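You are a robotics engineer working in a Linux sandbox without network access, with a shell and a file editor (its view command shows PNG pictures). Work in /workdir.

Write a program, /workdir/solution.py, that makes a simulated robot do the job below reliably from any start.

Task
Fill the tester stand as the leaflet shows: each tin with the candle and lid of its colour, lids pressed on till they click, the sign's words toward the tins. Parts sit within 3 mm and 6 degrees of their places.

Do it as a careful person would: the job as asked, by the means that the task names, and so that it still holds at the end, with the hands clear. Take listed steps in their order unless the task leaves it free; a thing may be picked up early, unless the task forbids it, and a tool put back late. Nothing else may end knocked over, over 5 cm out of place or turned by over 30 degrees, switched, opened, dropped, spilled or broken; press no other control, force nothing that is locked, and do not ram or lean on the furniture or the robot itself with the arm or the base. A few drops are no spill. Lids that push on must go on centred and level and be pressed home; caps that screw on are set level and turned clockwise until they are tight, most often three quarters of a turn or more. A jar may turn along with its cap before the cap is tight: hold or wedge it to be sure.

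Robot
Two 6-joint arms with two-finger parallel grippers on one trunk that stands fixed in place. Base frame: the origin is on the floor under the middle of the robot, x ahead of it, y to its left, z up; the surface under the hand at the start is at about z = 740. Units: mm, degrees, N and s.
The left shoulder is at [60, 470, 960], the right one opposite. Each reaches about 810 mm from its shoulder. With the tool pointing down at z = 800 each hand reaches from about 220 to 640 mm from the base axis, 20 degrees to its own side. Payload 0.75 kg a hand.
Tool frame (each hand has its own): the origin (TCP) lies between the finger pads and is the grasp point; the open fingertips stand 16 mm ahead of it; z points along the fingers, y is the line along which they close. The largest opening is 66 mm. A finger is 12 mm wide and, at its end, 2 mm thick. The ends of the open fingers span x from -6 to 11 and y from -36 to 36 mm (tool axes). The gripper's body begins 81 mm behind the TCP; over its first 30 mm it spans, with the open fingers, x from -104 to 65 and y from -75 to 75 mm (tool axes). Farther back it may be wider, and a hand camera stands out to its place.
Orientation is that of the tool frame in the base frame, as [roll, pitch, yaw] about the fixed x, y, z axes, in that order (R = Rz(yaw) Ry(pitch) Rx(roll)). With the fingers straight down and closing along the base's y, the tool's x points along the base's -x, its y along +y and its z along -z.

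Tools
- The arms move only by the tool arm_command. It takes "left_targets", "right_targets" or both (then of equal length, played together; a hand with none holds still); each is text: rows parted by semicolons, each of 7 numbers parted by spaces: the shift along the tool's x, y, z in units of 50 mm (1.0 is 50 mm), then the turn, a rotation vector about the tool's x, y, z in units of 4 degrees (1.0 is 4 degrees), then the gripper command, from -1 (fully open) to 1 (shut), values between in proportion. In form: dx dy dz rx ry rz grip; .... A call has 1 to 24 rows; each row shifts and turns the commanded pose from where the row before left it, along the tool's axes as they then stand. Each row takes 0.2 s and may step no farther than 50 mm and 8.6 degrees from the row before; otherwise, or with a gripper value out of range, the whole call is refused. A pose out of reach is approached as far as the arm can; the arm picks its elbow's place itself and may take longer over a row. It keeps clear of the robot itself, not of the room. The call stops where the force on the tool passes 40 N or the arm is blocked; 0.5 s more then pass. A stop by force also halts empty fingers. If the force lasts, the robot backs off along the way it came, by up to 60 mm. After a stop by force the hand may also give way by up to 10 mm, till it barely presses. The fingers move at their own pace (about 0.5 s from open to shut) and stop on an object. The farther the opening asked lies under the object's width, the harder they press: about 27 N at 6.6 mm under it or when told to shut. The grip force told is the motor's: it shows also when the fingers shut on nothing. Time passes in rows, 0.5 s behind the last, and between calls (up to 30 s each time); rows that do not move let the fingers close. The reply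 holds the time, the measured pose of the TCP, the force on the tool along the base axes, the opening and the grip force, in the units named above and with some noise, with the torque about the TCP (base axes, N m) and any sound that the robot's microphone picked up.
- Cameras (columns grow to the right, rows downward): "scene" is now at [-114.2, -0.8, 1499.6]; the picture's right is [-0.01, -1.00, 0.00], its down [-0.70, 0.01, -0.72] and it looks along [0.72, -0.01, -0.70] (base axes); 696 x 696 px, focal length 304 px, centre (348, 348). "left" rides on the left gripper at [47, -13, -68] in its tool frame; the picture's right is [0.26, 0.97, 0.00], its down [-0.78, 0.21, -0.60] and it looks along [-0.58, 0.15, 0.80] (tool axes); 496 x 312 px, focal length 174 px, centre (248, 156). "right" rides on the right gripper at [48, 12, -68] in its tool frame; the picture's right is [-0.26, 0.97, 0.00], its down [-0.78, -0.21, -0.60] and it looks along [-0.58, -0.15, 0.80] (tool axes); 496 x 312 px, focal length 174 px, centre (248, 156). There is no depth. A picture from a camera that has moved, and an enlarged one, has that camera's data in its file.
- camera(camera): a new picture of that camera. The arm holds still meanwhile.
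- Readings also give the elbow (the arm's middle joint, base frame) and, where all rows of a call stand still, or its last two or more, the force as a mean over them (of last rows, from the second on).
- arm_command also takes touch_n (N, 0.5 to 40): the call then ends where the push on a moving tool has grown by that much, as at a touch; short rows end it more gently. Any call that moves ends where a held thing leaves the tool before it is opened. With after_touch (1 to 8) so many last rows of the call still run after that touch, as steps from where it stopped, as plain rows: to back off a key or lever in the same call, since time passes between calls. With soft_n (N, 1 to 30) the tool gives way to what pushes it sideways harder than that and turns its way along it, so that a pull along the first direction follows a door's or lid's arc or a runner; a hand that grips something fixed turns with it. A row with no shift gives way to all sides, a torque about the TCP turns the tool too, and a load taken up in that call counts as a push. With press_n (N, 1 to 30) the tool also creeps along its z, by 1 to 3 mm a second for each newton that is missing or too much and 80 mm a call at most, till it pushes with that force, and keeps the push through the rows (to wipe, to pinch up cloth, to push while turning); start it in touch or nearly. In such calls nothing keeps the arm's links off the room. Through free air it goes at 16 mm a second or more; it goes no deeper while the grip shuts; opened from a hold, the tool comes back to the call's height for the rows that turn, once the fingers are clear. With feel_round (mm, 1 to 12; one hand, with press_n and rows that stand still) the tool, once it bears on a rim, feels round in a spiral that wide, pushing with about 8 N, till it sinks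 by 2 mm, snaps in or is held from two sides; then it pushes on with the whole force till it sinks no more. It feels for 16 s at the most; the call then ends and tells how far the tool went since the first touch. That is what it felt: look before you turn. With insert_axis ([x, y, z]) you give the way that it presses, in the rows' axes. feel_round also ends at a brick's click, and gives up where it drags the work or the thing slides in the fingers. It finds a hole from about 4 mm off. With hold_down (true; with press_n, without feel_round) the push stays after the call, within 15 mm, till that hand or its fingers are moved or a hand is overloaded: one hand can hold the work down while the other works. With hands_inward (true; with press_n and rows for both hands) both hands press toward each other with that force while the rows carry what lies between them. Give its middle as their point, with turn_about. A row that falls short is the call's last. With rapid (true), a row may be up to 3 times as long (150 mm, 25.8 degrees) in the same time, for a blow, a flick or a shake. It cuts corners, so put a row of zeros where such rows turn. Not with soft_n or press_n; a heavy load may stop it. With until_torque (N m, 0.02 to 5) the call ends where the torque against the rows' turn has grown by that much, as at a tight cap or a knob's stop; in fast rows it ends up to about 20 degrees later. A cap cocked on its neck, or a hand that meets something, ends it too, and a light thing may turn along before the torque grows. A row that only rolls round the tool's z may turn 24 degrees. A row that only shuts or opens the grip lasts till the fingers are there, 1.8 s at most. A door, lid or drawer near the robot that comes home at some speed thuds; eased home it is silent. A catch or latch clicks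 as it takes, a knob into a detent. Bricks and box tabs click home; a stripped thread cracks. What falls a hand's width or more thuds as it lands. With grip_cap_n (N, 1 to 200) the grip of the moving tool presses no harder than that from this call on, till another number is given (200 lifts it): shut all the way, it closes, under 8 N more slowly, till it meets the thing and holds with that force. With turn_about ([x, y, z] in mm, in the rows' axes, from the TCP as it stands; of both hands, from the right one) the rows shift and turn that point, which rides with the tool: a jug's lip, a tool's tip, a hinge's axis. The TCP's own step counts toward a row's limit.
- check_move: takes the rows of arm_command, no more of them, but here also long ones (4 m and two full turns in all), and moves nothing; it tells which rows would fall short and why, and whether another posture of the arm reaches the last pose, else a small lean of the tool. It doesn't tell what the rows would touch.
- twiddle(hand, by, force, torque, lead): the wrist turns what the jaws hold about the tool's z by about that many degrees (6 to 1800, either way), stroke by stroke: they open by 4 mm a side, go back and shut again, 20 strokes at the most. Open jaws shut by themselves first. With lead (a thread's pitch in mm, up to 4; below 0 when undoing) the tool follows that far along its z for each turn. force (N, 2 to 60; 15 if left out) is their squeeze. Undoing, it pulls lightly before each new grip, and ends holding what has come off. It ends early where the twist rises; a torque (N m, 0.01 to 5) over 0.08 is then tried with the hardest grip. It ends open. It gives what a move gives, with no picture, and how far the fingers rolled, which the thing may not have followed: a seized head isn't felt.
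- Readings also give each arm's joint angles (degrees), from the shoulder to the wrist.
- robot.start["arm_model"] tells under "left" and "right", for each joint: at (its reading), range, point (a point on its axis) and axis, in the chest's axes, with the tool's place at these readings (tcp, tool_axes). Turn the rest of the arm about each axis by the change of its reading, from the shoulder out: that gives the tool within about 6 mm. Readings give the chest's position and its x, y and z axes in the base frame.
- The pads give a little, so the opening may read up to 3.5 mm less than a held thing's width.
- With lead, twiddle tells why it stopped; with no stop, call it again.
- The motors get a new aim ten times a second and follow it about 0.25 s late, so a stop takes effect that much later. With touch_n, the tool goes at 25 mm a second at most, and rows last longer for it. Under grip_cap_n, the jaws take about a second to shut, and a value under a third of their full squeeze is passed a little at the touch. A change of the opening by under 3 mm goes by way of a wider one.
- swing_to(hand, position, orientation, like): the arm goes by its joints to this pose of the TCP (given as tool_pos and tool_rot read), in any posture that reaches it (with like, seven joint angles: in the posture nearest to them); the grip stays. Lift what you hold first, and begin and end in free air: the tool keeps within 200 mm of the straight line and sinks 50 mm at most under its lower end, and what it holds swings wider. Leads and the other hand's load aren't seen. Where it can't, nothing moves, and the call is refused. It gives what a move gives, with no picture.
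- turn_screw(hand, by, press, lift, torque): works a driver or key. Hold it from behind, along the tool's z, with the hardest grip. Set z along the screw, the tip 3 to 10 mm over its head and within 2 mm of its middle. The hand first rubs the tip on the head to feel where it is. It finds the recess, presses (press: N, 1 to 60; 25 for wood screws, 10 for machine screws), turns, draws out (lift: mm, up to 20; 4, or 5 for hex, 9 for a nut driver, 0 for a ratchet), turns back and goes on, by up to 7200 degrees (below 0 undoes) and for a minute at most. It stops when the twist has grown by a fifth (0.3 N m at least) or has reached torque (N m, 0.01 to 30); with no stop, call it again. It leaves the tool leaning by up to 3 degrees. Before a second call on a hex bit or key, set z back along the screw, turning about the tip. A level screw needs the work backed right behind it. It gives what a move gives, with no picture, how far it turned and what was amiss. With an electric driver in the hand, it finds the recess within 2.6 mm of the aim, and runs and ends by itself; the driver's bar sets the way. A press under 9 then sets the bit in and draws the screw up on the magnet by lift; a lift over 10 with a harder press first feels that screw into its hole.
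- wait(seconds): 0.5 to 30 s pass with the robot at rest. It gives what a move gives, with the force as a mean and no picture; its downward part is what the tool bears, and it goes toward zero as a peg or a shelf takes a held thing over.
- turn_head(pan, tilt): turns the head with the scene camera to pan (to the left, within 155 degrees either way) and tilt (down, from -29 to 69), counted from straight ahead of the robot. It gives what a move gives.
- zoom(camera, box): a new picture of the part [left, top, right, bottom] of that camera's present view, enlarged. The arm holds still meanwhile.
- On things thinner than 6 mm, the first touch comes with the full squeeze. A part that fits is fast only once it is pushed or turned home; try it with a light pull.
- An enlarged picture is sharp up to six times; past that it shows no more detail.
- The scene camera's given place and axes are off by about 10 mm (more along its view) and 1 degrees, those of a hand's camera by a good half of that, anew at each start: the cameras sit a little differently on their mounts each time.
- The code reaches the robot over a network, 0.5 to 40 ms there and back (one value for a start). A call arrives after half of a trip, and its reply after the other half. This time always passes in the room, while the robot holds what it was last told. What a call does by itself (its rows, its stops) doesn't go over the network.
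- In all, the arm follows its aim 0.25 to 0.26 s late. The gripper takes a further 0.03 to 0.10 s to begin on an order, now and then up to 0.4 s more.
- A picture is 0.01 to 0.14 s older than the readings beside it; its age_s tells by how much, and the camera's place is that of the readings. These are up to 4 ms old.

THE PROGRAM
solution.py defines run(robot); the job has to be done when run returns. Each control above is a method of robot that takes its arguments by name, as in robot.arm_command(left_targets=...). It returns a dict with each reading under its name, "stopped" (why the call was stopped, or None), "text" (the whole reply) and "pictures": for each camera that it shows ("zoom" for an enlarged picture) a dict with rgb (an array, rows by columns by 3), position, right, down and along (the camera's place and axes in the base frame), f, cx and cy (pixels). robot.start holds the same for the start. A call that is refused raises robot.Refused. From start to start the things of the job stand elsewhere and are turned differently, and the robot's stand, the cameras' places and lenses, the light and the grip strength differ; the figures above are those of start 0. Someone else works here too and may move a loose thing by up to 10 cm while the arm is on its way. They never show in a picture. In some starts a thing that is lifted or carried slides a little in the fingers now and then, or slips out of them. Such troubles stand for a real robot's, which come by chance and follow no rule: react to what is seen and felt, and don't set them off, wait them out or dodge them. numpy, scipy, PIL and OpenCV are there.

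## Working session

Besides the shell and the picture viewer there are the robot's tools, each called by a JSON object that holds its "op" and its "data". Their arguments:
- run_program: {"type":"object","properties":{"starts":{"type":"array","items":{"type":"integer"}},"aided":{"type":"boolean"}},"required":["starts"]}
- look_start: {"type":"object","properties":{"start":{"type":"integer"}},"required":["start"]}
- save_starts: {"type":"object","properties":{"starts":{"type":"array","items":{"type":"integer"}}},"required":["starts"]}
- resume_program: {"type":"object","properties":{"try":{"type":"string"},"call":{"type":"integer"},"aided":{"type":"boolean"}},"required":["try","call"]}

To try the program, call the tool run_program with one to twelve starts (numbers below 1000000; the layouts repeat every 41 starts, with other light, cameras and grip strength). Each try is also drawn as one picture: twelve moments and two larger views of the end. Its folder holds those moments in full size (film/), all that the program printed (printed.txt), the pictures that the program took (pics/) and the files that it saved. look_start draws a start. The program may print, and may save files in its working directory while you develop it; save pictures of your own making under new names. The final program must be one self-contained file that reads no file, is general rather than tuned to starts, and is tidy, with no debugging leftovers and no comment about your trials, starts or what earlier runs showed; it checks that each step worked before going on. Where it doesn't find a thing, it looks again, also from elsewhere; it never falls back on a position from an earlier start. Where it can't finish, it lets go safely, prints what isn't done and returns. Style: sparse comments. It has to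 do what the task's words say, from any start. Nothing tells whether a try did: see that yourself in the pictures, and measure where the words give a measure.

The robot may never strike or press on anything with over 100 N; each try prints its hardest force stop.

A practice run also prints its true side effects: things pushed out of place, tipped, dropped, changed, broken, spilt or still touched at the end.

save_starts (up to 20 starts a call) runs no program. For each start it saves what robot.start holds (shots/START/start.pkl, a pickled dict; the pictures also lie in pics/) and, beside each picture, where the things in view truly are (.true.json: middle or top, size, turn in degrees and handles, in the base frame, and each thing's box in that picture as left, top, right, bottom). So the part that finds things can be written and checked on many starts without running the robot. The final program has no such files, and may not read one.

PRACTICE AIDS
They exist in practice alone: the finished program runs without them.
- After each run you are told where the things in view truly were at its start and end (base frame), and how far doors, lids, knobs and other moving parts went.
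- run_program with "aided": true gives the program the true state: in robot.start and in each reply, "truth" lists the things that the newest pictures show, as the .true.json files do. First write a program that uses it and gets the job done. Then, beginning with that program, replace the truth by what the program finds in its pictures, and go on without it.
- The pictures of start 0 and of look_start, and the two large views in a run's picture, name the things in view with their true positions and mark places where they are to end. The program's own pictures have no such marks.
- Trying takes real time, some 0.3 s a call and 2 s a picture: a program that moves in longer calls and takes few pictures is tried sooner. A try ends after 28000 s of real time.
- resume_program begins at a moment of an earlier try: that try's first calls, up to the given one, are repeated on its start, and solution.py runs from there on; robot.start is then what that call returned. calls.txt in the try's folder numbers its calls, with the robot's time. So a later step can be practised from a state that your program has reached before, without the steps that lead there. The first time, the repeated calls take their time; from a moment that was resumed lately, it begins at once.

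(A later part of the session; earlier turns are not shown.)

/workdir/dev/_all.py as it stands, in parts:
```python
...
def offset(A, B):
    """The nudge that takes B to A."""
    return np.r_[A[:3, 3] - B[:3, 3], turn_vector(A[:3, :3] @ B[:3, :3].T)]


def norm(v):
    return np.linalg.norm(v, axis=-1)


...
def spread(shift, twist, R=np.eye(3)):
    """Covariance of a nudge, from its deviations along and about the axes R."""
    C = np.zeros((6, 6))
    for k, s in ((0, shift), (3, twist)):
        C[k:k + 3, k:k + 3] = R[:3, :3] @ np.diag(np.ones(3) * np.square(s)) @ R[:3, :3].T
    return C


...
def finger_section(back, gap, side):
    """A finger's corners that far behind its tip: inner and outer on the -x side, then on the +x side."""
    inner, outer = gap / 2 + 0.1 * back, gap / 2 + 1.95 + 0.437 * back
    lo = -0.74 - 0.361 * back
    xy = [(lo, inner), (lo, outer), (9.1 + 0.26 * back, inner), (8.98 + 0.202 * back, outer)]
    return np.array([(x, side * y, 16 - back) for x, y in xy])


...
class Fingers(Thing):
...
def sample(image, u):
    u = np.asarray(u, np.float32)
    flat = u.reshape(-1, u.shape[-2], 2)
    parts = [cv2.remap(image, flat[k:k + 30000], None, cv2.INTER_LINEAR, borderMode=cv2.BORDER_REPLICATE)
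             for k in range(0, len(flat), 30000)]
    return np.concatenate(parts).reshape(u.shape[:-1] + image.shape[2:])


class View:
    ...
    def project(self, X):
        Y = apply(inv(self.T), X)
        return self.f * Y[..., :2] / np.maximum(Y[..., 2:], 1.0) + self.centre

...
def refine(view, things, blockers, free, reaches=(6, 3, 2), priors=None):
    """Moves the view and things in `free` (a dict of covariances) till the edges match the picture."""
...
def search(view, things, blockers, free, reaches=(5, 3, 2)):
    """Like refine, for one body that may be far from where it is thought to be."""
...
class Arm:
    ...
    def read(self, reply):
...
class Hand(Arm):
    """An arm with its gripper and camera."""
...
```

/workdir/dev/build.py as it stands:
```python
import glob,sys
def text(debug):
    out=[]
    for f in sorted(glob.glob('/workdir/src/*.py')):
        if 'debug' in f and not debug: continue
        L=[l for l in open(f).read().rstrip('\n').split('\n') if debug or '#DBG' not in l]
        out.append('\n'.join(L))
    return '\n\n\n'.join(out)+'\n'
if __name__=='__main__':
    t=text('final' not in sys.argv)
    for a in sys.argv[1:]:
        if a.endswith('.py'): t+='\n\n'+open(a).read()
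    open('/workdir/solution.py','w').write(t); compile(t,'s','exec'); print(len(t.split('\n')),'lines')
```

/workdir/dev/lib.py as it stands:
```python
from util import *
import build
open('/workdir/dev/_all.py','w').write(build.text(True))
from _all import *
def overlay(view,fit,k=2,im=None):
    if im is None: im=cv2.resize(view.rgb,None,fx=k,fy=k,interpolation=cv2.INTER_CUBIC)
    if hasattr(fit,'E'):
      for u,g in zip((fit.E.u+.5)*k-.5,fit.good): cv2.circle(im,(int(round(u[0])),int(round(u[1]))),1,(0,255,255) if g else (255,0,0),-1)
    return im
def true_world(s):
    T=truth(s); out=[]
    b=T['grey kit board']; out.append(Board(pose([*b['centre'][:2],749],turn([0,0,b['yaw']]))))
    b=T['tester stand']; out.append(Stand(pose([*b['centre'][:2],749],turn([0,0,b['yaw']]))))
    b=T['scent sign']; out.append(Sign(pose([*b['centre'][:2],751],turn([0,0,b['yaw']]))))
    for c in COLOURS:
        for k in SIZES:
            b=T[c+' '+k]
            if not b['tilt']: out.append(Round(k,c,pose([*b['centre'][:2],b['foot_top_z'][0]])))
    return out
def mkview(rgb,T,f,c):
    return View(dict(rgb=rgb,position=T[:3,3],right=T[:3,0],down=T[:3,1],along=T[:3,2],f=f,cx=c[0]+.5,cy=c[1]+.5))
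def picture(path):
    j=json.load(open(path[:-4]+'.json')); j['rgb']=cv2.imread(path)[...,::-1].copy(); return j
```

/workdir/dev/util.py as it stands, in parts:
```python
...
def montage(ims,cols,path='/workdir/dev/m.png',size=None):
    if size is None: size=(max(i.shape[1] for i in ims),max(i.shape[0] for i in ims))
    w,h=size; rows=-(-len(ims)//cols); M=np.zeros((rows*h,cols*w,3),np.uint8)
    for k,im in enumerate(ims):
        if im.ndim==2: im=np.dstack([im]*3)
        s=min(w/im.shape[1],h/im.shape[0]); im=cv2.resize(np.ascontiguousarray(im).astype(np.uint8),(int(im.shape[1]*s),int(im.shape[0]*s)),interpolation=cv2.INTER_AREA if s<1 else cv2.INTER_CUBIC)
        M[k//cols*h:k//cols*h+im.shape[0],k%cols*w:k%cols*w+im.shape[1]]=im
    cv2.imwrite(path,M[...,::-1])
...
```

```bash
cd /workdir/dev; ls ../shots | tr '\n' ' '; cat > t30.py <<'E'
from lib import *
import glob
class R: pass
def hand_for(s,side):
    r=R(); r.start=pickle.load(open(f'/workdir/shots/{s}/start.pkl','rb')); return Hand(r,side)
if __name__=='__main__':
    d='/workdir/runs/'+sys.argv[1]; side=sys.argv[2]
    fs=sorted(glob.glob(d+f'/pics/*_{side}.png'))[:4]
    s=int(sys.argv[1].split('start')[1])
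    h=hand_for(s,side); nominal=h.mount; print(nominal)
    views=[View(picture(f)) for f in fs]; F=Fingers(66.2); ms=[]
    for v in views:
        v.T=nominal; fit=search(v,[F],[],{v:spread([4,4,7],.5,nominal)}); ms.append(v.T); print(offset(v.T,nominal),fit.share[F],fit.count[F])
    ims=[]
    for v in views[1:]:
        for T in ms[1:3]:
            v.T=T; fit=refine(v,[F],[],{v:spread([4,4,7],.5,nominal)},(2,2),{v:nominal}); print(offset(v.T,nominal),round(fit.share[F],2),fit.count[F],np.abs(fit.res).clip(0,1).mean().round(2))
            ims.append(overlay(v,fit,2)[200:])
    montage(ims,2)
E
python3 t30.py 036_start52 left
```

```text
0 1 10 100 101 102 103 104 105 106 107 108 109 11 110 12 13 14 15 16 17 18 19 2 20 21 22 23 24 25 26 27 28 29 3 30 4 41 42 43 44 45 46 47 48 49 5 50 51 52 53 54 55 56 57 58 59 6 60 61 62 63 64 65 66 67 68 69 7 70 71 8 82 83 84 85 86 87 88 89 9 90 91 92 93 94 95 96 97 98 99 [[  0.26  -0.78  -0.58  47.4 ]
 [  0.97   0.21   0.15 -12.51]
 [  0.    -0.6    0.8  -68.08]
 [  0.     0.     0.     1.  ]]
[ 3.48 -3.34 -9.61 -0.75  0.21  0.24] 1.0 117
[ 1.61  1.18 -2.85 -0.53  0.19  1.45] 0.9312977099236641 118
[ 3.45 -3.38 -9.64 -0.78  0.22  0.23] 0.984 115
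[ 1.71  1.35 -2.92 -0.53  0.14  1.56] 0.9389312977099237 118
[ 1.62  1.19 -2.84 -0.53  0.19  1.46] 0.93 118 0.17
[ 3.48 -3.41 -9.55 -0.76  0.16  0.2 ] 0.97 113 0.12
[ 1.66  1.26 -2.79 -0.5   0.15  1.5 ] 0.93 118 0.19
[ 3.45 -3.38 -9.63 -0.78  0.21  0.23] 0.98 115 0.1
[ 1.7   1.34 -2.92 -0.54  0.14  1.56] 0.94 118 0.19
[ 3.59 -3.37 -9.65 -0.79  0.11  0.27] 0.9 104 0.19
```

View /workdir/dev/m.png

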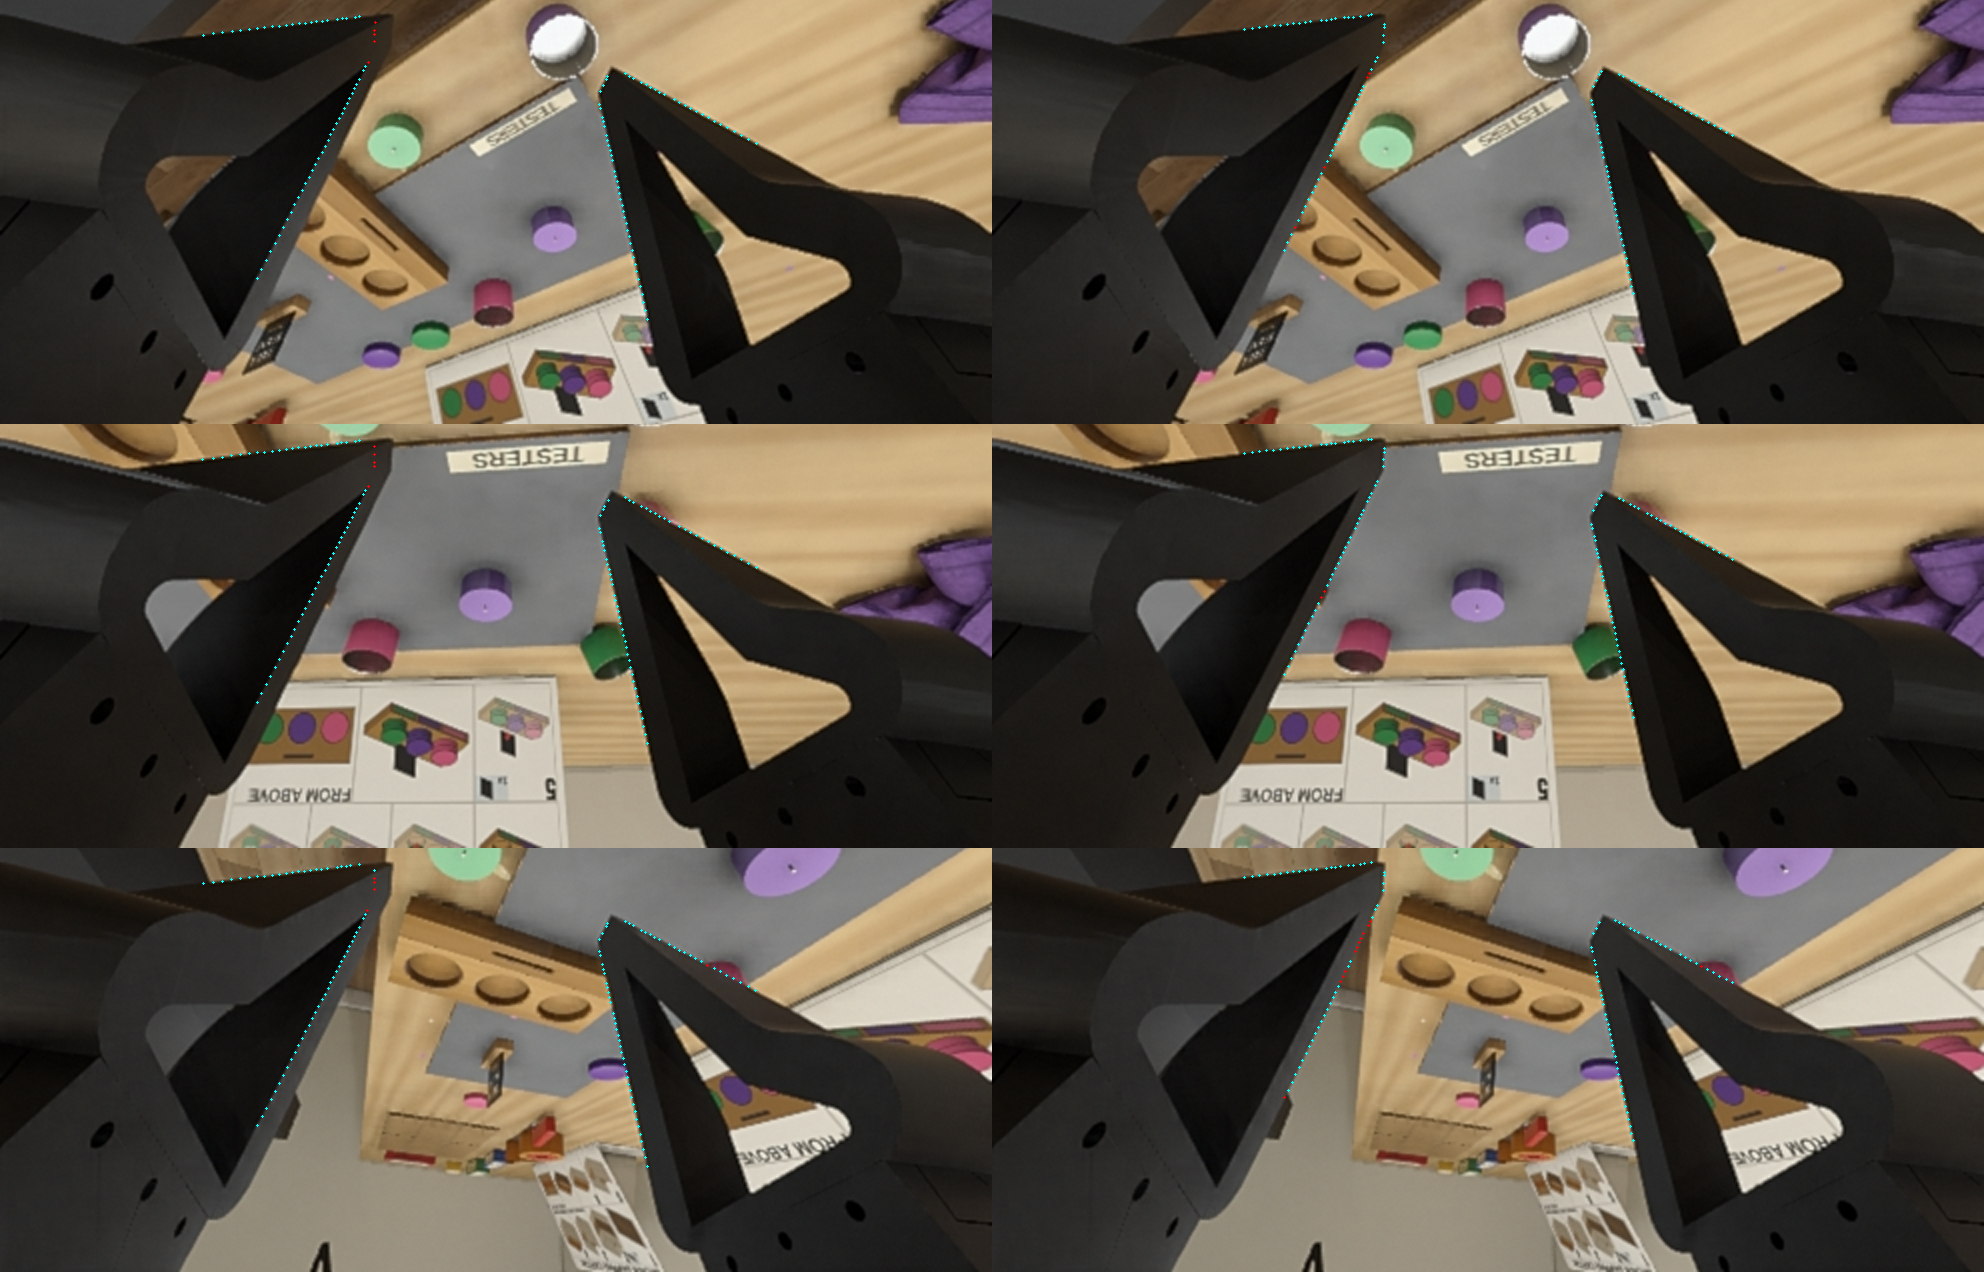

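```bash
cd /workdir/dev; cat > t31.py <<'E'
from t30 import *
import os
seen=set()
for d in sorted(glob.glob('/workdir/runs/*_start*'))[::-1]:
    s=int(d.split('start')[1].split('_')[0]) if d.split('start')[1].split('_')[0].isdigit() else -1
    if not os.path.exists(f'/workdir/shots/{s}'): continue
    for side in ('left','right'):
        fs=sorted(glob.glob(d+f'/pics/*_{side}.png'))[:4]
        if len(fs)<4 or (s,side) in seen or not fs[0].endswith(f'000_{side}.png') or not os.path.exists(d+'/out.txt') or 'mount' not in open(d+'/out.txt').read(): continue
        seen.add((s,side))
        nominal=hand_for(s,side).mount; F=Fingers(66.1); P=[picture(f) for f in fs[1:]]; cov=spread([4,4,7],.5,nominal)
        ms=[]
        for p in P:
            v=View(p); v.T=nominal; fit=search(v,[F],[],{v:cov}); ms.append((fit.share[F],v.T))
        rgb=np.max([p['rgb'] for p in P],0)
        v=View({**P[0],'rgb':np.maximum(rgb,70)}); v.T=nominal; f1=search(v,[F],[],{v:cov}); T1=v.T
        w=View({**P[0],'rgb':rgb}); w.T=T1; f2=refine(w,[F],[],{w:cov},(2,2),{w:nominal})
        X=np.array([finger_section(b,66.1,sd).mean(0) for b in (8,12,16) for sd in(-1,1)])
        print(s,side[0],offset(w.T,nominal).round(1),round(f1.share[F],2),round(f2.share[F],2),'clipbias',norm(offset(T1,w.T)[:3]).round(1),'old',[(round(float(a),2),round(float(norm(offset(T,w.T)[:3])),1)) for a,T in ms],sample(w.value,w.project(X)[None]).max().round(),flush=True)
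E
python3 t31.py
```

```text
70 l [ 1.9 -4.8 -3.1 -0.7  0.3 -0.7] 1.0 1.0 clipbias 0.5 old [(0.9, 8.0), (0.97, 0.1), (0.91, 0.1)] 71.0
70 r [-4.3 -3.3  9.2  0.2 -0.3 -0. ] 1.0 0.99 clipbias 0.5 old [(1.0, 0.0), (0.94, 0.1), (0.96, 0.1)] 38.0
64 l [  9.2  -3.5 -14.7   0.1  -0.1   0.1] 1.0 1.0 clipbias 0.0 old [(0.98, 0.1), (1.0, 0.0), (0.93, 0.1)] 76.0
64 r [ 4.3 -1.1 -8.9 -0.2 -0.1  0.5] 1.0 0.97 clipbias 0.2 old [(1.0, 0.1), (0.9, 0.1), (0.99, 0.1)] 54.0
61 l [-7.4  2.6  1.7 -0.6 -0.1  0. ] 1.0 1.0 clipbias 0.1 old [(0.91, 0.1), (0.99, 0.1), (0.97, 0.0)] 70.0
61 r [2.7 1.9 4.  0.2 0.4 0.3] 1.0 1.0 clipbias 0.1 old [(1.0, 0.0), (0.97, 0.2), (0.99, 0.2)] 44.0
57 l [ 2.5  1.1 -3.2 -0.3  0.2  0.2] 1.0 1.0 clipbias 0.2 old [(0.96, 0.1), (0.99, 0.1), (0.95, 0.0)] 64.0
57 r [ 1.4  6.3 -9.3 -0.1  0.1 -0. ] 1.0 0.95 clipbias 0.0 old [(0.99, 0.0), (0.93, 0.1), (0.9, 0.1)] 66.0
52 l [ 3.4 -3.3 -9.5 -0.8  0.2  0.3] 1.0 1.0 clipbias 0.3 old [(0.93, 8.4), (0.98, 0.1), (0.94, 8.4)] 61.0
52 r [-8.5  2.1  6.7  0.4 -0.1 -0.4] 0.99 0.96 clipbias 0.7 old [(1.0, 0.2), (1.0, 0.1), (0.91, 0.0)] 38.0
51 l [-3.9  3.1 -5.7 -0.2 -0.  -0.1] 1.0 1.0 clipbias 0.2 old [(0.99, 0.1), (1.0, 0.1), (0.96, 0.1)] 49.0
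51 r [-6.3  4.1  0.4 -0.2 -0.2 -0.4] 1.0 0.99 clipbias 0.4 old [(1.0, 0.1), (0.95, 0.2), (0.98, 0.0)] 44.0
50 l [ 2.5 -4.1 -8.1  0.1  0.5 -0. ] 1.0 1.0 clipbias 0.4 old [(0.97, 0.3), (0.98, 0.1), (0.89, 0.2)] 77.0
50 r [ 3.   0.5 -0.7 -0.3 -0.3 -0.1] 1.0 1.0 clipbias 0.5 old [(1.0, 0.1), (0.95, 0.2), (0.95, 0.1)] 40.0
46 l [-2.8  3.6  7.2 -0.4 -0.1 -0. ] 0.99 1.0 clipbias 0.1 old [(1.0, 0.1), (0.99, 0.1), (0.88, 0.1)] 61.0
46 r [-10.4  -0.8   5.7  -0.6  -0.    0.3] 1.0 0.94 clipbias 0.1 old [(0.87, 0.1), (0.88, 0.1), (0.98, 0.1)] 45.0
44 l [ 9.1 -4.9 -7.8 -0.1  0.3  0.2] 1.0 1.0 clipbias 0.5 old [(1.0, 0.4), (0.97, 0.3), (0.93, 0.1)] 69.0
44 r [ 4.9  4.4 -6.9 -0.2  0.2 -0.2] 1.0 1.0 clipbias 0.2 old [(1.0, 0.1), (0.97, 0.1), (0.99, 0.1)] 44.0
43 l [ 1.2 -3.9  7.9  0.   0.3  0.1] 1.0 0.98 clipbias 0.2 old [(0.99, 0.1), (0.99, 0.1), (0.95, 0.1)] 74.0
43 r [ 0.8  1.9  3.5 -0.3 -0.  -0. ] 1.0 1.0 clipbias 0.4 old [(1.0, 0.2), (0.96, 0.2), (1.0, 0.1)] 48.0
53 l [ 6.2 -4.4 -8.7  0.3  0.  -0. ] 1.0 1.0 clipbias 0.3 old [(0.94, 0.3), (1.0, 0.1), (0.89, 0.3)] 69.0
53 r [ 5.7  0.3 -2.   0.5  0.3  0.4] 1.0 1.0 clipbias 0.4 old [(0.92, 0.2), (1.0, 0.0), (1.0, 0.1)] 46.0
30 l [-5.4  0.3  1.1  0.3 -0.1 -0.5] 1.0 1.0 clipbias 0.5 old [(0.91, 0.2), (0.97, 0.1), (0.91, 0.2)] 56.0
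30 r [-0.5  7.  -0.8 -0.2 -0.1 -0.1] 1.0 1.0 clipbias 0.4 old [(1.0, 0.0), (0.99, 0.1), (0.98, 0.1)] 50.0
27 l [ 4.9 -0.5  4.2 -0.3  0.3  0.1] 1.0 1.0 clipbias 0.1 old [(0.96, 0.1), (0.92, 0.1), (0.87, 0.1)] 81.0
27 r [ 4.9  6.9  5.6 -0.1 -0.2  0.3] 1.0 1.0 clipbias 0.5 old [(1.0, 0.2), (1.0, 0.1), (0.95, 0.1)] 51.0
26 l [-6.4 -2.4  4.4 -0.5 -0.6  0.1] 1.0 0.94 clipbias 0.2 old [(0.86, 0.2), (0.96, 0.2), (0.76, 0.2)] 75.0
26 r [ 2.  -3.3 -4.2 -0.1  0.1  0.4] 1.0 1.0 clipbias 0.4 old [(1.0, 0.1), (0.99, 0.2), (0.95, 0.1)] 45.0
25 l [-4.8 -4.8 -6.7  0.6  0.2  0.3] 0.91 0.84 clipbias 1.3 old [(0.88, 6.8), (0.86, 7.0), (0.67, 0.3)] 80.0
25 r [ 1.7  3.6  1.8  0.1  0.1 -0.3] 1.0 1.0 clipbias 0.1 old [(0.99, 0.2), (1.0, 0.1), (1.0, 0.1)] 54.0
22 l [ 0.6  0.2 -7.2 -0.5 -0.5 -0. ] 1.0 1.0 clipbias 0.5 old [(0.98, 0.2), (0.95, 0.2), (0.86, 0.2)] 59.0
22 r [-3.7  1.1  0.3  0.1  0.3  0. ] 0.98 1.0 clipbias 0.4 old [(1.0, 0.0), (0.91, 0.2), (1.0, 0.1)] 32.0
21 l [ 2.3  4.1 -1.1 -0.1 -0.  -0.2] 1.0 1.0 clipbias 0.3 old [(1.0, 0.3), (0.99, 0.3), (0.84, 0.2)] 72.0
21 r [ 2.7  4.8 -0.   0.4 -0.1  0.3] 1.0 1.0 clipbias 0.5 old [(1.0, 0.2), (0.98, 0.3), (0.99, 0.3)] 50.0
19 l [-0.7  2.7  6.8  0.1  0.4  0.1] 1.0 1.0 clipbias 0.1 old [(1.0, 0.1), (0.99, 0.1), (0.91, 0.2)] 62.0
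19 r [-0.8 -1.7 -0.7  0.9 -0.4  0.5] 1.0 0.96 clipbias 0.3 old [(1.0, 0.1), (0.99, 0.1), (0.93, 0.1)] 43.0
48 l [ 2.2 -3.5  0.   0.3  0.3 -0.4] 1.0 0.99 clipbias 0.3 old [(0.91, 8.4), (0.96, 0.3), (0.96, 0.1)] 74.0
48 r [ 2.7  2.4 -4.7 -0.3 -0.1  0. ] 1.0 0.99 clipbias 0.4 old [(0.98, 0.1), (0.94, 0.2), (0.98, 0.1)] 51.0
47 l [ 7.1  1.2 -5.   0.   0.1  0. ] 1.0 1.0 clipbias 0.4 old [(0.99, 0.4), (0.98, 0.1), (0.92, 0.1)] 74.0
47 r [ 7.6  0.4 -7.1 -0.1 -0.   0.3] 1.0 1.0 clipbias 1.0 old [(1.0, 0.2), (0.98, 0.2), (0.98, 0.1)] 43.0
45 l [-1.7 -1.  -5.1  0.  -0.1 -0.3] 0.95 0.89 clipbias 0.2 old [(0.94, 0.2), (0.95, 0.2), (0.88, 0.1)] 74.0
45 r [ 5.4  4.2 -1.2  0.4  0.   0.6] 1.0 0.96 clipbias 0.5 old [(0.96, 0.1), (0.95, 0.3), (0.95, 0.2)] 60.0
42 l [-3.2 -0.3  8.6 -0.4  0.2 -0.3] 1.0 1.0 clipbias 0.2 old [(0.99, 0.1), (1.0, 0.2), (0.87, 0.1)] 77.0
42 r [ 6.6 -1.9  2.6  0.2  0.5  0.3] 1.0 1.0 clipbias 0.5 old [(1.0, 0.1), (1.0, 0.2), (0.99, 0.1)] 38.0
8 l [ 6.2  2.5 -1.2 -0.7 -0.8 -0.1] 1.0 1.0 clipbias 0.4 old [(0.99, 0.4), (0.95, 0.2), (0.84, 0.5)] 66.0
8 r [-0.5  1.5 10.3  0.2  0.1  0. ] 1.0 1.0 clipbias 0.1 old [(0.97, 0.2), (0.99, 0.1), (0.99, 0.2)] 43.0
18 l [ 1.7  4.2  3.9 -0.1  0.1  0.2] 0.99 0.99 clipbias 0.1 old [(1.0, 0.1), (0.99, 0.1), (0.82, 0.1)] 73.0
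18 r [ 9.5  3.9 -7.5  0.1 -0.2  0.1] 1.0 1.0 clipbias 0.6 old [(0.96, 0.2), (1.0, 0.1), (0.9, 0.1)] 49.0
17 l [-0.5  3.7 -9.9 -0.  -0.1  0.3] 1.0 0.89 clipbias 0.4 old [(0.92, 0.4), (0.9, 0.2), (0.76, 0.2)] 75.0
17 r [ 4.  -1.8 -4.5  0.2 -0.3  1.1] 1.0 1.0 clipbias 0.7 old [(1.0, 0.1), (0.99, 0.1), (0.99, 0.3)] 43.0
15 l [ 2.8  4.3  1.2 -0.4  0.2  0.2] 1.0 1.0 clipbias 0.2 old [(0.98, 0.1), (0.97, 0.2), (0.89, 0.1)] 76.0
15 r [-3.2 -1.5  6.3 -0.2 -0.6  0.4] 1.0 1.0 clipbias 0.2 old [(1.0, 0.1), (0.96, 0.2), (0.99, 0.1)] 39.0
14 l [-0.4  0.4 -0.4 -0.7  0.   0.2] 1.0 1.0 clipbias 0.3 old [(0.89, 0.2), (1.0, 0.2), (0.88, 0.1)] 68.0
14 r [ 6.5 -1.3 -6.   0.1  0.2  0.5] 1.0 1.0 clipbias 0.3 old [(1.0, 0.1), (0.99, 0.1), (0.98, 0.0)] 50.0
13 l [ 2.8 -1.9  3.  -0.3  0.8  0. ] 0.99 0.96 clipbias 0.2 old [(0.91, 0.1), (0.93, 0.1), (0.85, 0.1)] 87.0
13 r [ -4.9  -4.2 -11.3  -0.1  -0.4   0.2] 1.0 1.0 clipbias 0.5 old [(1.0, 0.1), (0.97, 0.2), (0.94, 0.2)] 39.0
12 l [-2.8 -1.8  0.1 -0.4 -0.1 -0.2] 0.94 0.95 clipbias 0.0 old [(0.9, 0.1), (0.88, 0.1), (0.82, 0.2)] 78.0
12 r [-3.3  2.3 -2.5  0.1  1.   0.5] 1.0 1.0 clipbias 0.4 old [(1.0, 0.2), (0.94, 0.0), (1.0, 0.1)] 44.0
7 l [ 1.4 -3.6 -5.7 -0.   0.1  0.2] 1.0 1.0 clipbias 0.3 old [(0.92, 8.4), (0.98, 0.3), (0.93, 0.1)] 76.0
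7 r [ 1.9  1.6  1.5  0.3 -0.   0.2] 1.0 1.0 clipbias 0.7 old [(1.0, 0.1), (0.96, 0.2), (0.99, 0.2)] 47.0
6 l [-10.7  -2.2   6.7  -0.2  -0.3  -0.1] 0.99 0.99 clipbias 0.3 old [(0.98, 0.2), (1.0, 0.1), (0.84, 0.1)] 55.0
6 r [-5.9 -2.1  6.8  0.6 -0.1  0.3] 1.0 1.0 clipbias 0.3 old [(1.0, 0.1), (0.96, 0.1), (0.99, 0.1)] 39.0
4 l [-7.8 -0.3  7.4 -0.3  0.3  0.5] 1.0 0.82 clipbias 0.2 old [(0.89, 0.0), (0.98, 0.1), (0.81, 0.1)] 62.0
4 r [-5.1 -1.1 12.3 -0.4  0.3  0.5] 1.0 0.94 clipbias 0.4 old [(0.99, 0.1), (0.91, 0.1), (0.88, 0.0)] 45.0
1 l [ 6.5  5.  -7.5 -0.5 -0.3 -0.1] 1.0 1.0 clipbias 0.1 old [(1.0, 0.1), (1.0, 0.1), (0.91, 0.1)] 71.0
1 r [ 3.   0.3 -5.3  0.6 -0.2  0.2] 1.0 1.0 clipbias 0.5 old [(1.0, 0.1), (1.0, 0.1), (0.99, 0.1)] 43.0
9 l [ 5.3  1.4 -2.6  0.1  0.4 -0.2] 1.0 1.0 clipbias 0.3 old [(0.98, 0.2), (0.98, 0.1), (0.97, 0.1)] 58.0
9 r [-1.2 -4.1  4.8  0.4 -0.3 -0.3] 0.95 0.96 clipbias 0.6 old [(0.98, 0.1), (0.91, 0.2), (0.94, 0.1)] 36.0
29 l [-7.1 -2.5  1.9  0.1 -0.2  0.4] 0.99 0.99 clipbias 0.4 old [(0.91, 0.2), (0.97, 0.1), (0.89, 0.1)] 65.0
29 r [-6.7 -4.7 11.7  0.4  0.  -0.2] 1.0 1.0 clipbias 0.2 old [(1.0, 0.0), (0.97, 0.1), (0.99, 0.1)] 37.0
28 l [ 4.6  2.9 -4.3 -0.4  0.2 -0.1] 1.0 1.0 clipbias 0.3 old [(0.9, 0.3), (0.98, 0.3), (0.89, 0.4)] 67.0
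28 r [-0.7 -2.5  4.6  0.2 -0.   0.3] 1.0 1.0 clipbias 0.3 old [(1.0, 0.1), (1.0, 0.1), (0.99, 0.1)] 38.0
24 l [-1.4  1.2  2.6  0.2 -0.1  0.2] 1.0 1.0 clipbias 0.1 old [(1.0, 0.2), (1.0, 0.1), (1.0, 0.1)] 74.0
24 r [ 9.2  4.8  1.5 -0.4 -0.2  0.5] 1.0 1.0 clipbias 0.4 old [(1.0, 0.1), (0.95, 0.3), (1.0, 0.1)] 55.0
23 l [-0.5 -3.7  1.1 -0.6  0.4 -0.3] 1.0 1.0 clipbias 0.2 old [(0.9, 0.2), (0.97, 0.3), (0.98, 0.0)] 70.0
23 r [ 1.   7.  -2.6  0.6  0.6 -0.1] 1.0 0.96 clipbias 0.3 old [(0.98, 0.1), (0.9, 0.2), (0.99, 0.1)] 56.0
16 l [-4.  -3.7  6.8 -0.2 -0.2 -0.3] 0.99 0.99 clipbias 0.2 old [(0.99, 0.2), (0.96, 0.1), (0.92, 0.0)] 78.0
16 r [ 4.5  7.1 -5.  -0.2 -0.2  0.1] 1.0 0.81 clipbias 0.4 old [(0.92, 0.1), (0.99, 0.1), (0.83, 0.2)] 57.0
11 l [ 4.   3.  -7.3  0.1 -0.3 -0.1] 1.0 1.0 clipbias 0.2 old [(0.99, 0.4), (1.0, 0.2), (0.93, 0.1)] 70.0
11 r [-0.1  1.8  1.2  0.   0.7  0.1] 0.99 0.97 clipbias 0.4 old [(1.0, 0.1), (0.99, 0.1), (0.95, 0.2)] 50.0
10 l [-3.  -2.9 -2.1 -0.6  0.  -0.1] 1.0 1.0 clipbias 0.1 old [(0.89, 0.1), (0.86, 0.2), (0.99, 0.1)] 81.0
10 r [ 7.  -3.5  1.  -0.   0.   0.2] 1.0 1.0 clipbias 0.4 old [(1.0, 0.1), (0.98, 0.1), (0.98, 0.1)] 41.0
3 l [ 4.8  2.4 -6.5 -0.7  0.1 -0.5] 1.0 1.0 clipbias 0.3 old [(0.97, 0.2), (0.99, 0.1), (0.93, 0.0)] 65.0
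3 r [ 0.5 -1.5 -4.6  0.   0.4  0.3] 1.0 1.0 clipbias 1.0 old [(1.0, 0.2), (0.94, 0.2), (1.0, 0.1)] 37.0
20 l [-0.7  4.5  1.1 -0.1 -0.4 -0.5] 1.0 0.99 clipbias 0.2 old [(0.94, 0.3), (0.97, 0.1), (0.96, 0.1)] 76.0
20 r [ 1.5 -4.8  0.9  0.5 -0.2  0.2] 1.0 0.98 clipbias 0.2 old [(0.99, 0.1), (0.96, 0.2), (0.96, 0.1)] 52.0
0 l [-4.   0.  -1.7  0.6  0.3 -0.3] 1.0 1.0 clipbias 0.2 old [(0.99, 0.2), (1.0, 0.2), (0.95, 0.2)] 69.0
0 r [-3.5  2.7  6.7  0.6  0.1  0.4] 1.0 1.0 clipbias 0.1 old [(1.0, 0.1), (0.99, 0.1), (0.96, 0.1)] 53.0
2 l [ 1.6 -2.8 11.1 -0.2 -0.4  0.2] 1.0 1.0 clipbias 0.1 old [(0.99, 0.1), (0.99, 0.1), (0.98, 0.1)] 72.0
2 r [-8.9 -5.2 12.8  0.1  0.7  0.7] 0.99 0.87 clipbias 0.4 old [(0.88, 0.1), (0.91, 0.2), (0.96, 0.0)] 42.0
5 l [-8.2  1.5  5.8 -0.1  0.5 -0.4] 0.99 0.96 clipbias 0.2 old [(0.91, 0.1), (0.87, 0.0), (0.82, 0.1)] 69.0
5 r [ 7.  -0.4 -5.4 -0.2 -0.1  0.5] 1.0 1.0 clipbias 0.4 old [(1.0, 0.2), (0.95, 0.2), (0.99, 0.3)] 50.0
```

```bash
cd /workdir/dev; cat > t32.py <<'E'
from t30 import *
ims=[]
for d,s,side in (('034_start25',25,'left'),):
    fs=sorted(glob.glob(f'/workdir/runs/{d}/pics/*_{side}.png'))[:4]
    nominal=hand_for(s,side).mount; F=Fingers(66.1); P=[picture(f) for f in fs[1:]]; cov=spread([4,4,7],.5,nominal)
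    rgb=np.max([p['rgb'] for p in P],0)
    for clip in (70,80,90):
        v=View({**P[0],'rgb':np.maximum(rgb,clip)}); v.T=nominal; f1=search(v,[F],[],{v:cov}); T1=v.T
        w=View({**P[0],'rgb':rgb}); w.T=T1; f2=refine(w,[F],[],{w:cov},(2,2),{w:nominal})
        print(clip,offset(T1,nominal),f1.share[F],offset(w.T,nominal),f2.share[F])
        if clip!=80: ims+=[overlay(v,f1)[200:],overlay(w,f2)[200:]]
montage(ims,2,size=(700,300))
E
python3 t32.py
```

```text
70 [-4.75 -5.33 -7.84  0.6   0.26  0.16] 0.9069767441860465 [-4.85 -4.77 -6.69  0.62  0.17  0.33] 0.8384615384615385
80 [-4.6  -5.62 -8.05  0.49  0.18  0.09] 0.8837209302325582 [-4.85 -4.78 -6.7   0.61  0.18  0.33] 0.8384615384615385
90 [ -3.47  -8.66 -12.98   0.43   0.18  -0.55] 0.7580645161290323 [ -3.53  -8.61 -12.34   0.45   0.18  -0.52] 0.6774193548387096
```

View /workdir/dev/m.png

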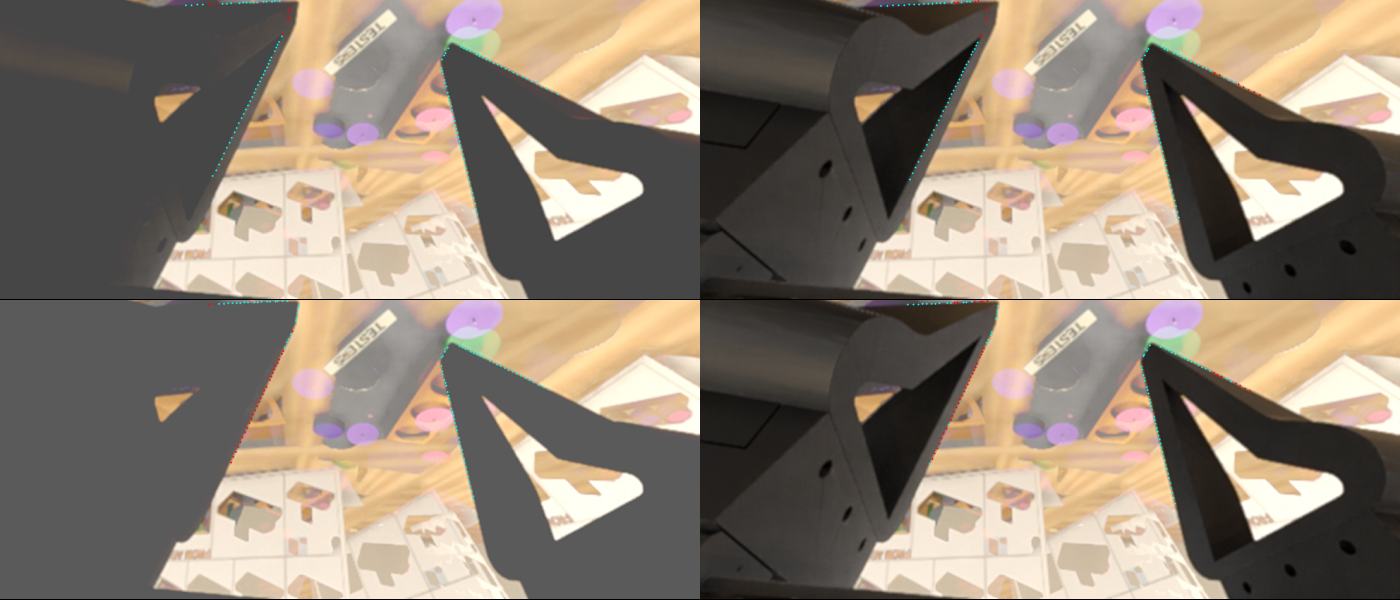

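```bash
cd /workdir/dev; cat > t31.py <<'E'
from t30 import *
import os
seen=set(); rows=[]
for d in sorted(glob.glob('/workdir/runs/*_start*'))[::-1]:
    s=int(d.split('start')[1].split('_')[0]) if d.split('start')[1].split('_')[0].isdigit() else -1
    if not os.path.exists(f'/workdir/shots/{s}'): continue
    for side in ('left','right'):
        fs=sorted(glob.glob(d+f'/pics/*_{side}.png'))[:4]
        if len(fs)<4 or (s,side) in seen or not fs[0].endswith(f'000_{side}.png') or not os.path.exists(d+'/out.txt') or 'mount' not in open(d+'/out.txt').read(): continue
        seen.add((s,side))
        nominal=hand_for(s,side).mount; F=Fingers(66.1); P=[picture(f) for f in fs[1:]]; cov=spread([4,4,7],.5,nominal)
        rgb=np.max([p['rgb'] for p in P],0)
        level=cv2.threshold(rgb.max(2),0,1,cv2.THRESH_OTSU)[0]
        res=[]
        for share in (0.8,0.9,1.0):
            T=nominal; sh=[]
            for floor,method,reaches in ((share*level,search,(5,3,2)),(0.4*level,refine,(2,2))):
                v=View({**P[0],'rgb':np.maximum(rgb-floor,0)}); v.T=T; f=method(v,[F],[],{v:cov},reaches); T=v.T; sh.append(round(float(f.share[F]),2)); 
                if method is search: T1=T
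            res.append((T,sh,norm(offset(T,T1)[:3])))
        w=View({**P[0],'rgb':rgb}); w.T=res[1][0]; f2=refine(w,[F],[],{w:cov},(2,2),{w:nominal})
        e=[round(float(norm(offset(r[0],w.T)[:3])),1) for r in res]
        rows.append([level,*offset(res[1][0],w.T),res[1][2]])
        if max(e)>.45 or min(min(r[1]) for r in res)<.93: print(s,side[0],level,offset(w.T,nominal).round(1),[r[1] for r in res],e,flush=True)
rows=np.array(rows); print(len(rows),rows.mean(0),rows.std(0),rows.min(0),rows.max(0))
E
python3 t31.py
```

```text
70 l 125.0 [ 1.9 -4.8 -3.1 -0.7  0.3 -0.7] [[0.98, 1.0], [0.95, 1.0], [0.87, 1.0]] [0.3, 0.3, 0.3]
46 l 127.0 [-2.8  3.6  7.2 -0.4 -0.1 -0. ] [[0.98, 1.0], [0.95, 1.0], [0.91, 1.0]] [0.1, 0.1, 0.1]
44 l 130.0 [ 9.1 -4.9 -7.8 -0.1  0.3  0.2] [[0.97, 1.0], [0.91, 1.0], [0.87, 1.0]] [0.3, 0.3, 0.3]
53 r 120.0 [ 5.7  0.3 -2.   0.5  0.3  0.4] [[1.0, 1.0], [0.94, 1.0], [0.92, 1.0]] [0.2, 0.2, 0.2]
26 l 135.0 [-6.4 -2.4  4.4 -0.5 -0.6  0.1] [[0.99, 1.0], [0.94, 1.0], [0.89, 1.0]] [0.1, 0.1, 0.1]
25 l 140.0 [ -3.5  -8.6 -12.3   0.4   0.2  -0.5] [[0.95, 0.99], [0.91, 0.99], [0.88, 0.99]] [0.4, 0.4, 0.3]
47 l 128.0 [ 7.1  1.2 -5.   0.1  0.1  0. ] [[1.0, 1.0], [0.97, 1.0], [0.91, 1.0]] [0.2, 0.2, 0.2]
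47 r 110.0 [ 7.6  0.4 -7.1 -0.1 -0.   0.3] [[0.99, 1.0], [0.93, 1.0], [0.92, 1.0]] [0.3, 0.3, 0.3]
18 l 137.0 [ 1.7  4.2  3.9 -0.1  0.1  0.2] [[0.99, 0.99], [0.95, 0.99], [0.89, 0.99]] [0.2, 0.2, 0.2]
17 l 136.0 [-0.5  3.7 -9.9 -0.  -0.1  0.3] [[0.96, 1.0], [0.93, 1.0], [0.92, 1.0]] [0.2, 0.1, 0.1]
9 l 119.0 [ 5.3  1.3 -2.5  0.1  0.4 -0.2] [[1.0, 1.0], [0.99, 1.0], [0.91, 1.0]] [0.2, 0.2, 0.2]
29 l 120.0 [-7.1 -2.5  1.9  0.1 -0.2  0.4] [[0.98, 0.99], [0.97, 0.99], [0.9, 0.99]] [0.1, 0.1, 0.1]
28 l 145.0 [ 4.6  2.9 -4.3 -0.4  0.3 -0.1] [[0.98, 1.0], [0.96, 1.0], [0.82, 1.0]] [0.3, 0.3, 0.3]
23 l 135.0 [-0.5 -3.7  1.1 -0.6  0.4 -0.3] [[0.97, 1.0], [0.95, 1.0], [0.92, 1.0]] [0.2, 0.2, 0.2]
3 l 121.0 [ 4.8  2.4 -6.5 -0.7  0.1 -0.5] [[0.94, 1.0], [0.92, 1.0], [0.83, 1.0]] [0.2, 0.2, 0.1]
20 l 144.0 [-0.7  4.5  1.1 -0.1 -0.4 -0.5] [[1.0, 1.0], [0.98, 1.0], [0.81, 1.0]] [0.2, 0.2, 0.2]
0 l 129.0 [-4.   0.  -1.7  0.6  0.3 -0.3] [[1.0, 1.0], [1.0, 1.0], [0.9, 1.0]] [0.1, 0.1, 0.1]
2 l 133.0 [ 1.6 -2.8 11.1 -0.2 -0.4  0.2] [[0.99, 1.0], [0.98, 1.0], [0.92, 1.0]] [0.1, 0.1, 0.1]
92 [124.52   0.02   0.    -0.1    0.01  -0.    -0.     0.64] [11.06  0.05  0.11  0.09  0.05  0.05  0.05  0.34] [85.   -0.11 -0.3  -0.34 -0.11 -0.16 -0.15  0.12] [152.     0.18   0.37   0.13   0.15   0.13   0.16   1.63]
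```

```bash
cd /workdir/dev; grep -h "  look" ../runs/036_start52/out.txt | head -16 | cut -c1-170; python3 - <<'E'
import glob,re,numpy as np
v=[]
for f in glob.glob('/workdir/runs/03[46]_start*/out.txt'):
    for l in open(f):
        m=re.match(r'\[\d+\]   look . \[.*?\] (\d+) ([\d.]+)',l)
        if m and 'start52' not in f:
            v.append(float(m[2]))
            if v[-1]<.7: print(f.split('/')[-2],l[:150].strip())
print(len(v),np.percentile(v,[0,1,5,25,50]))
E
```

```text
[7]   look l [-23.3   6.9   9.6   1.4   0.5   4. ] 383 0.93
[9]   look l [ 3.4  0.5 -8.5  0.1  0.2 -1.9] 379 0.83
[11]   look l [ 1.  -1.4 -1.6  0.   0.5  0.2] 438 0.98
[15]   look r [-13.9  -2.9   2.7  -1.2   0.8  -0.9] 467 0.89
[17]   look r [-1.8  1.7 -0.5 -0.3  0.2  0.2] 602 0.88
[19]   look r [ 0.7 -0.1 -1.3 -0.1  0.4  0.7] 462 0.87
[24]   look l [ 1.8  3.5 -0.6  0.4 -0.1  0.2] 24 0.11 pink tin [-2.6 -1.3 -0.  -0.  -0.   0. ] 13 0.1
[30]   look r [ 3.3 -1.5 -0.1 -0.2 -0.4 -0.4] 120 0.47 pink tin [3.2 0.7 0.1 0.7 2.  0. ] 3 0.03
[36]   look l [ 1.9  3.2 -0.1  0.3 -0.2  0.2] 30 0.16 pink tin [-1.  -2.  -0.2  2.3 -2.5  0. ] 15 0.14
[42]   look r [-0.2  0.1 -0.3 -0.1  0.   0. ] 130 0.53 pink tin [ 0.5 -0.9 -0.1 -1.8 -2.1 -0. ] 15 0.15
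[48]   look l [ 3.2  5.6 -0.6  0.6 -0.3  0.5] 51 0.27 pink tin [-1.  -0.7 -0.4  2.2 -2.   0. ] 27 0.28
[54]   look r [ 0.   0.  -0.2  0.   0.  -0.1] 132 0.54 pink tin [-0.4 -0.5 -0.1 -1.6 -2.3 -0. ] 18 0.17
[60]   look l [ 5.1  5.6  0.4  0.5 -0.5  0.7] 66 0.34 pink tin [-0.9 -0.  -0.1  1.7  0.9 -0. ] 18 0.13
[66]   look r [ 0.1  0.3  0.4 -0.  -0.1  0.1] 126 0.53 pink tin [ 0.3 -0.6 -0.  -1.6 -2.2 -0. ] 18 0.18
[72]   look l [ 5.2  7.6  1.3  0.7 -0.8  0.6] 106 0.53 pink tin [-1.  -1.3 -0.2  1.5  0.3  0. ] 48 0.37
[74]   look l [ 1.   0.5  0.6  0.3 -0.2 -0.2] 190 0.96 pink tin [ 1.7  0.4  0.5 -0.3 -0.4 -0. ] 126 0.93
036_start61 [105]   look l [ 0.1 -0.   0.5  0.  -0.  -0.1] 170 0.69 stand [-0.3 -0.  -0.   0.  -0.   0.3] 66 0.99
036_start61 [212]   look l [-0.3 -0.3 -0.2 -0.   0.  -0. ] 8 0.62
036_start61 [227]   look l [-1.2 -2.   1.9  0.   0.2 -0. ] 185 0.55 purple candle [ 0.4 -0.9  0.   0.   0.   0. ] 1 0.01
036_start61 [230]   look l [-0.9 -0.1  0.6  0.1 -0.1 -0. ] 198 0.61 purple candle [ 1.1 -0.8  0.  -0.   0.   0. ] 8 0.07
036_start44 [188]   look l [-0.5 -0.9  0.4 -0.1  0.  -0.2] 10 0.59
034_start19 [152]   look l [ 0. -0.  0.  0. -0. -0.] 0 0.0
034_start25 [92]   look l [-0.3 -0.  -0.1  0.   0.  -0. ] 7 0.47
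036_start46 [147]   look l [ 0.  0.  0.  0.  0. -0.] 0 0.0
036_start43 [25]   look l [ 0.  0.  0.  0. -0. -0.] 0 0.0
034_start27 [142]   look l [ 0. -0.  0. -0.  0. -0.] 0 0.0
034_start27 [253]   look r [-0.1 -0.1 -0.  -0.1  0.2 -0.1] 267 0.66 stand [ 0.1 -0.4 -0.   0.  -0.  -0. ] 160 0.98
034_start22 [218]   look r [ 0.  -0.2 -0.2 -0.   0.  -0. ] 67 0.6 purple lid [-0.1 -0.3  0.  -0.  -0.  -0. ] 53 0.54
036_start57 [280]   look l [-0.4 -1.1  1.4 -0.3  0.1  0.1] 89 0.47 green lid [-1.3  0.3  0.   0.   0.  -0. ] 2 0.02
036_start57 [286]   look r [ 1.7 -0.2 -0.7 -0.1 -0.2 -0.2] 53 0.39 green lid [-0.1  1.1  0.   0.1 -0.1 -0. ] 5 0.06
034_start30 [176]   look l [-0.2  0.1 -0.4 -0.   0.1  0. ] 24 0.62
034_start30 [210]   look r [-0.  0.  0. -0.  0.  0.] 0 0.0
034_start21 [141]   look l [-0.  0.  0. -0.  0. -0.] 0 0.0
034_start53 [77]   look r [-0.2  0.3  2.6  0.1  0.3 -0. ] 129 0.48 purple tin [-0.4 -0.4 -0.  -0.  -0.   0. ] 6 0.02
036_start64 [209]   look l [ 0.  0.  0. -0.  0.  0.] 0 0.0
036_start64 [285]   look r [-0.1 -0.  -0.1  0.   0.   0. ] 151 0.68 purple lid [-0.  -0.1  0.  -0.  -0.   0. ] 90 0.87
036_start64 [288]   look r [ 0.  -0.1  0.1 -0.1 -0.1 -0.1] 71 0.46
036_start70 [210]   look r [-0.4 -0.7 -0.7 -0.1  0.   0.1] 190 0.66
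034_start26 [51]   look l [ 0.  0.  0.  0. -0. -0.] 0 0.0
034_start26 [364]   look l [ 0.  -0.  -0.6 -0.1  0.  -0. ] 159 0.69 stand [-0.4 -0.2  0.   0.   0.   0.2] 43 1.0
036_start51 [82]   look l [-0.  0.  0.  0.  0.  0.] 0 0.0
036_start51 [188]   look r [ 0.8 -0.1 -1.   0.3 -0.1  0.1] 324 0.65 green candle [-0.1  0.2  0.  -0.   0.   0. ] 0 0.0
1458 [0.     0.5728 0.78   0.88   0.93  ]
```

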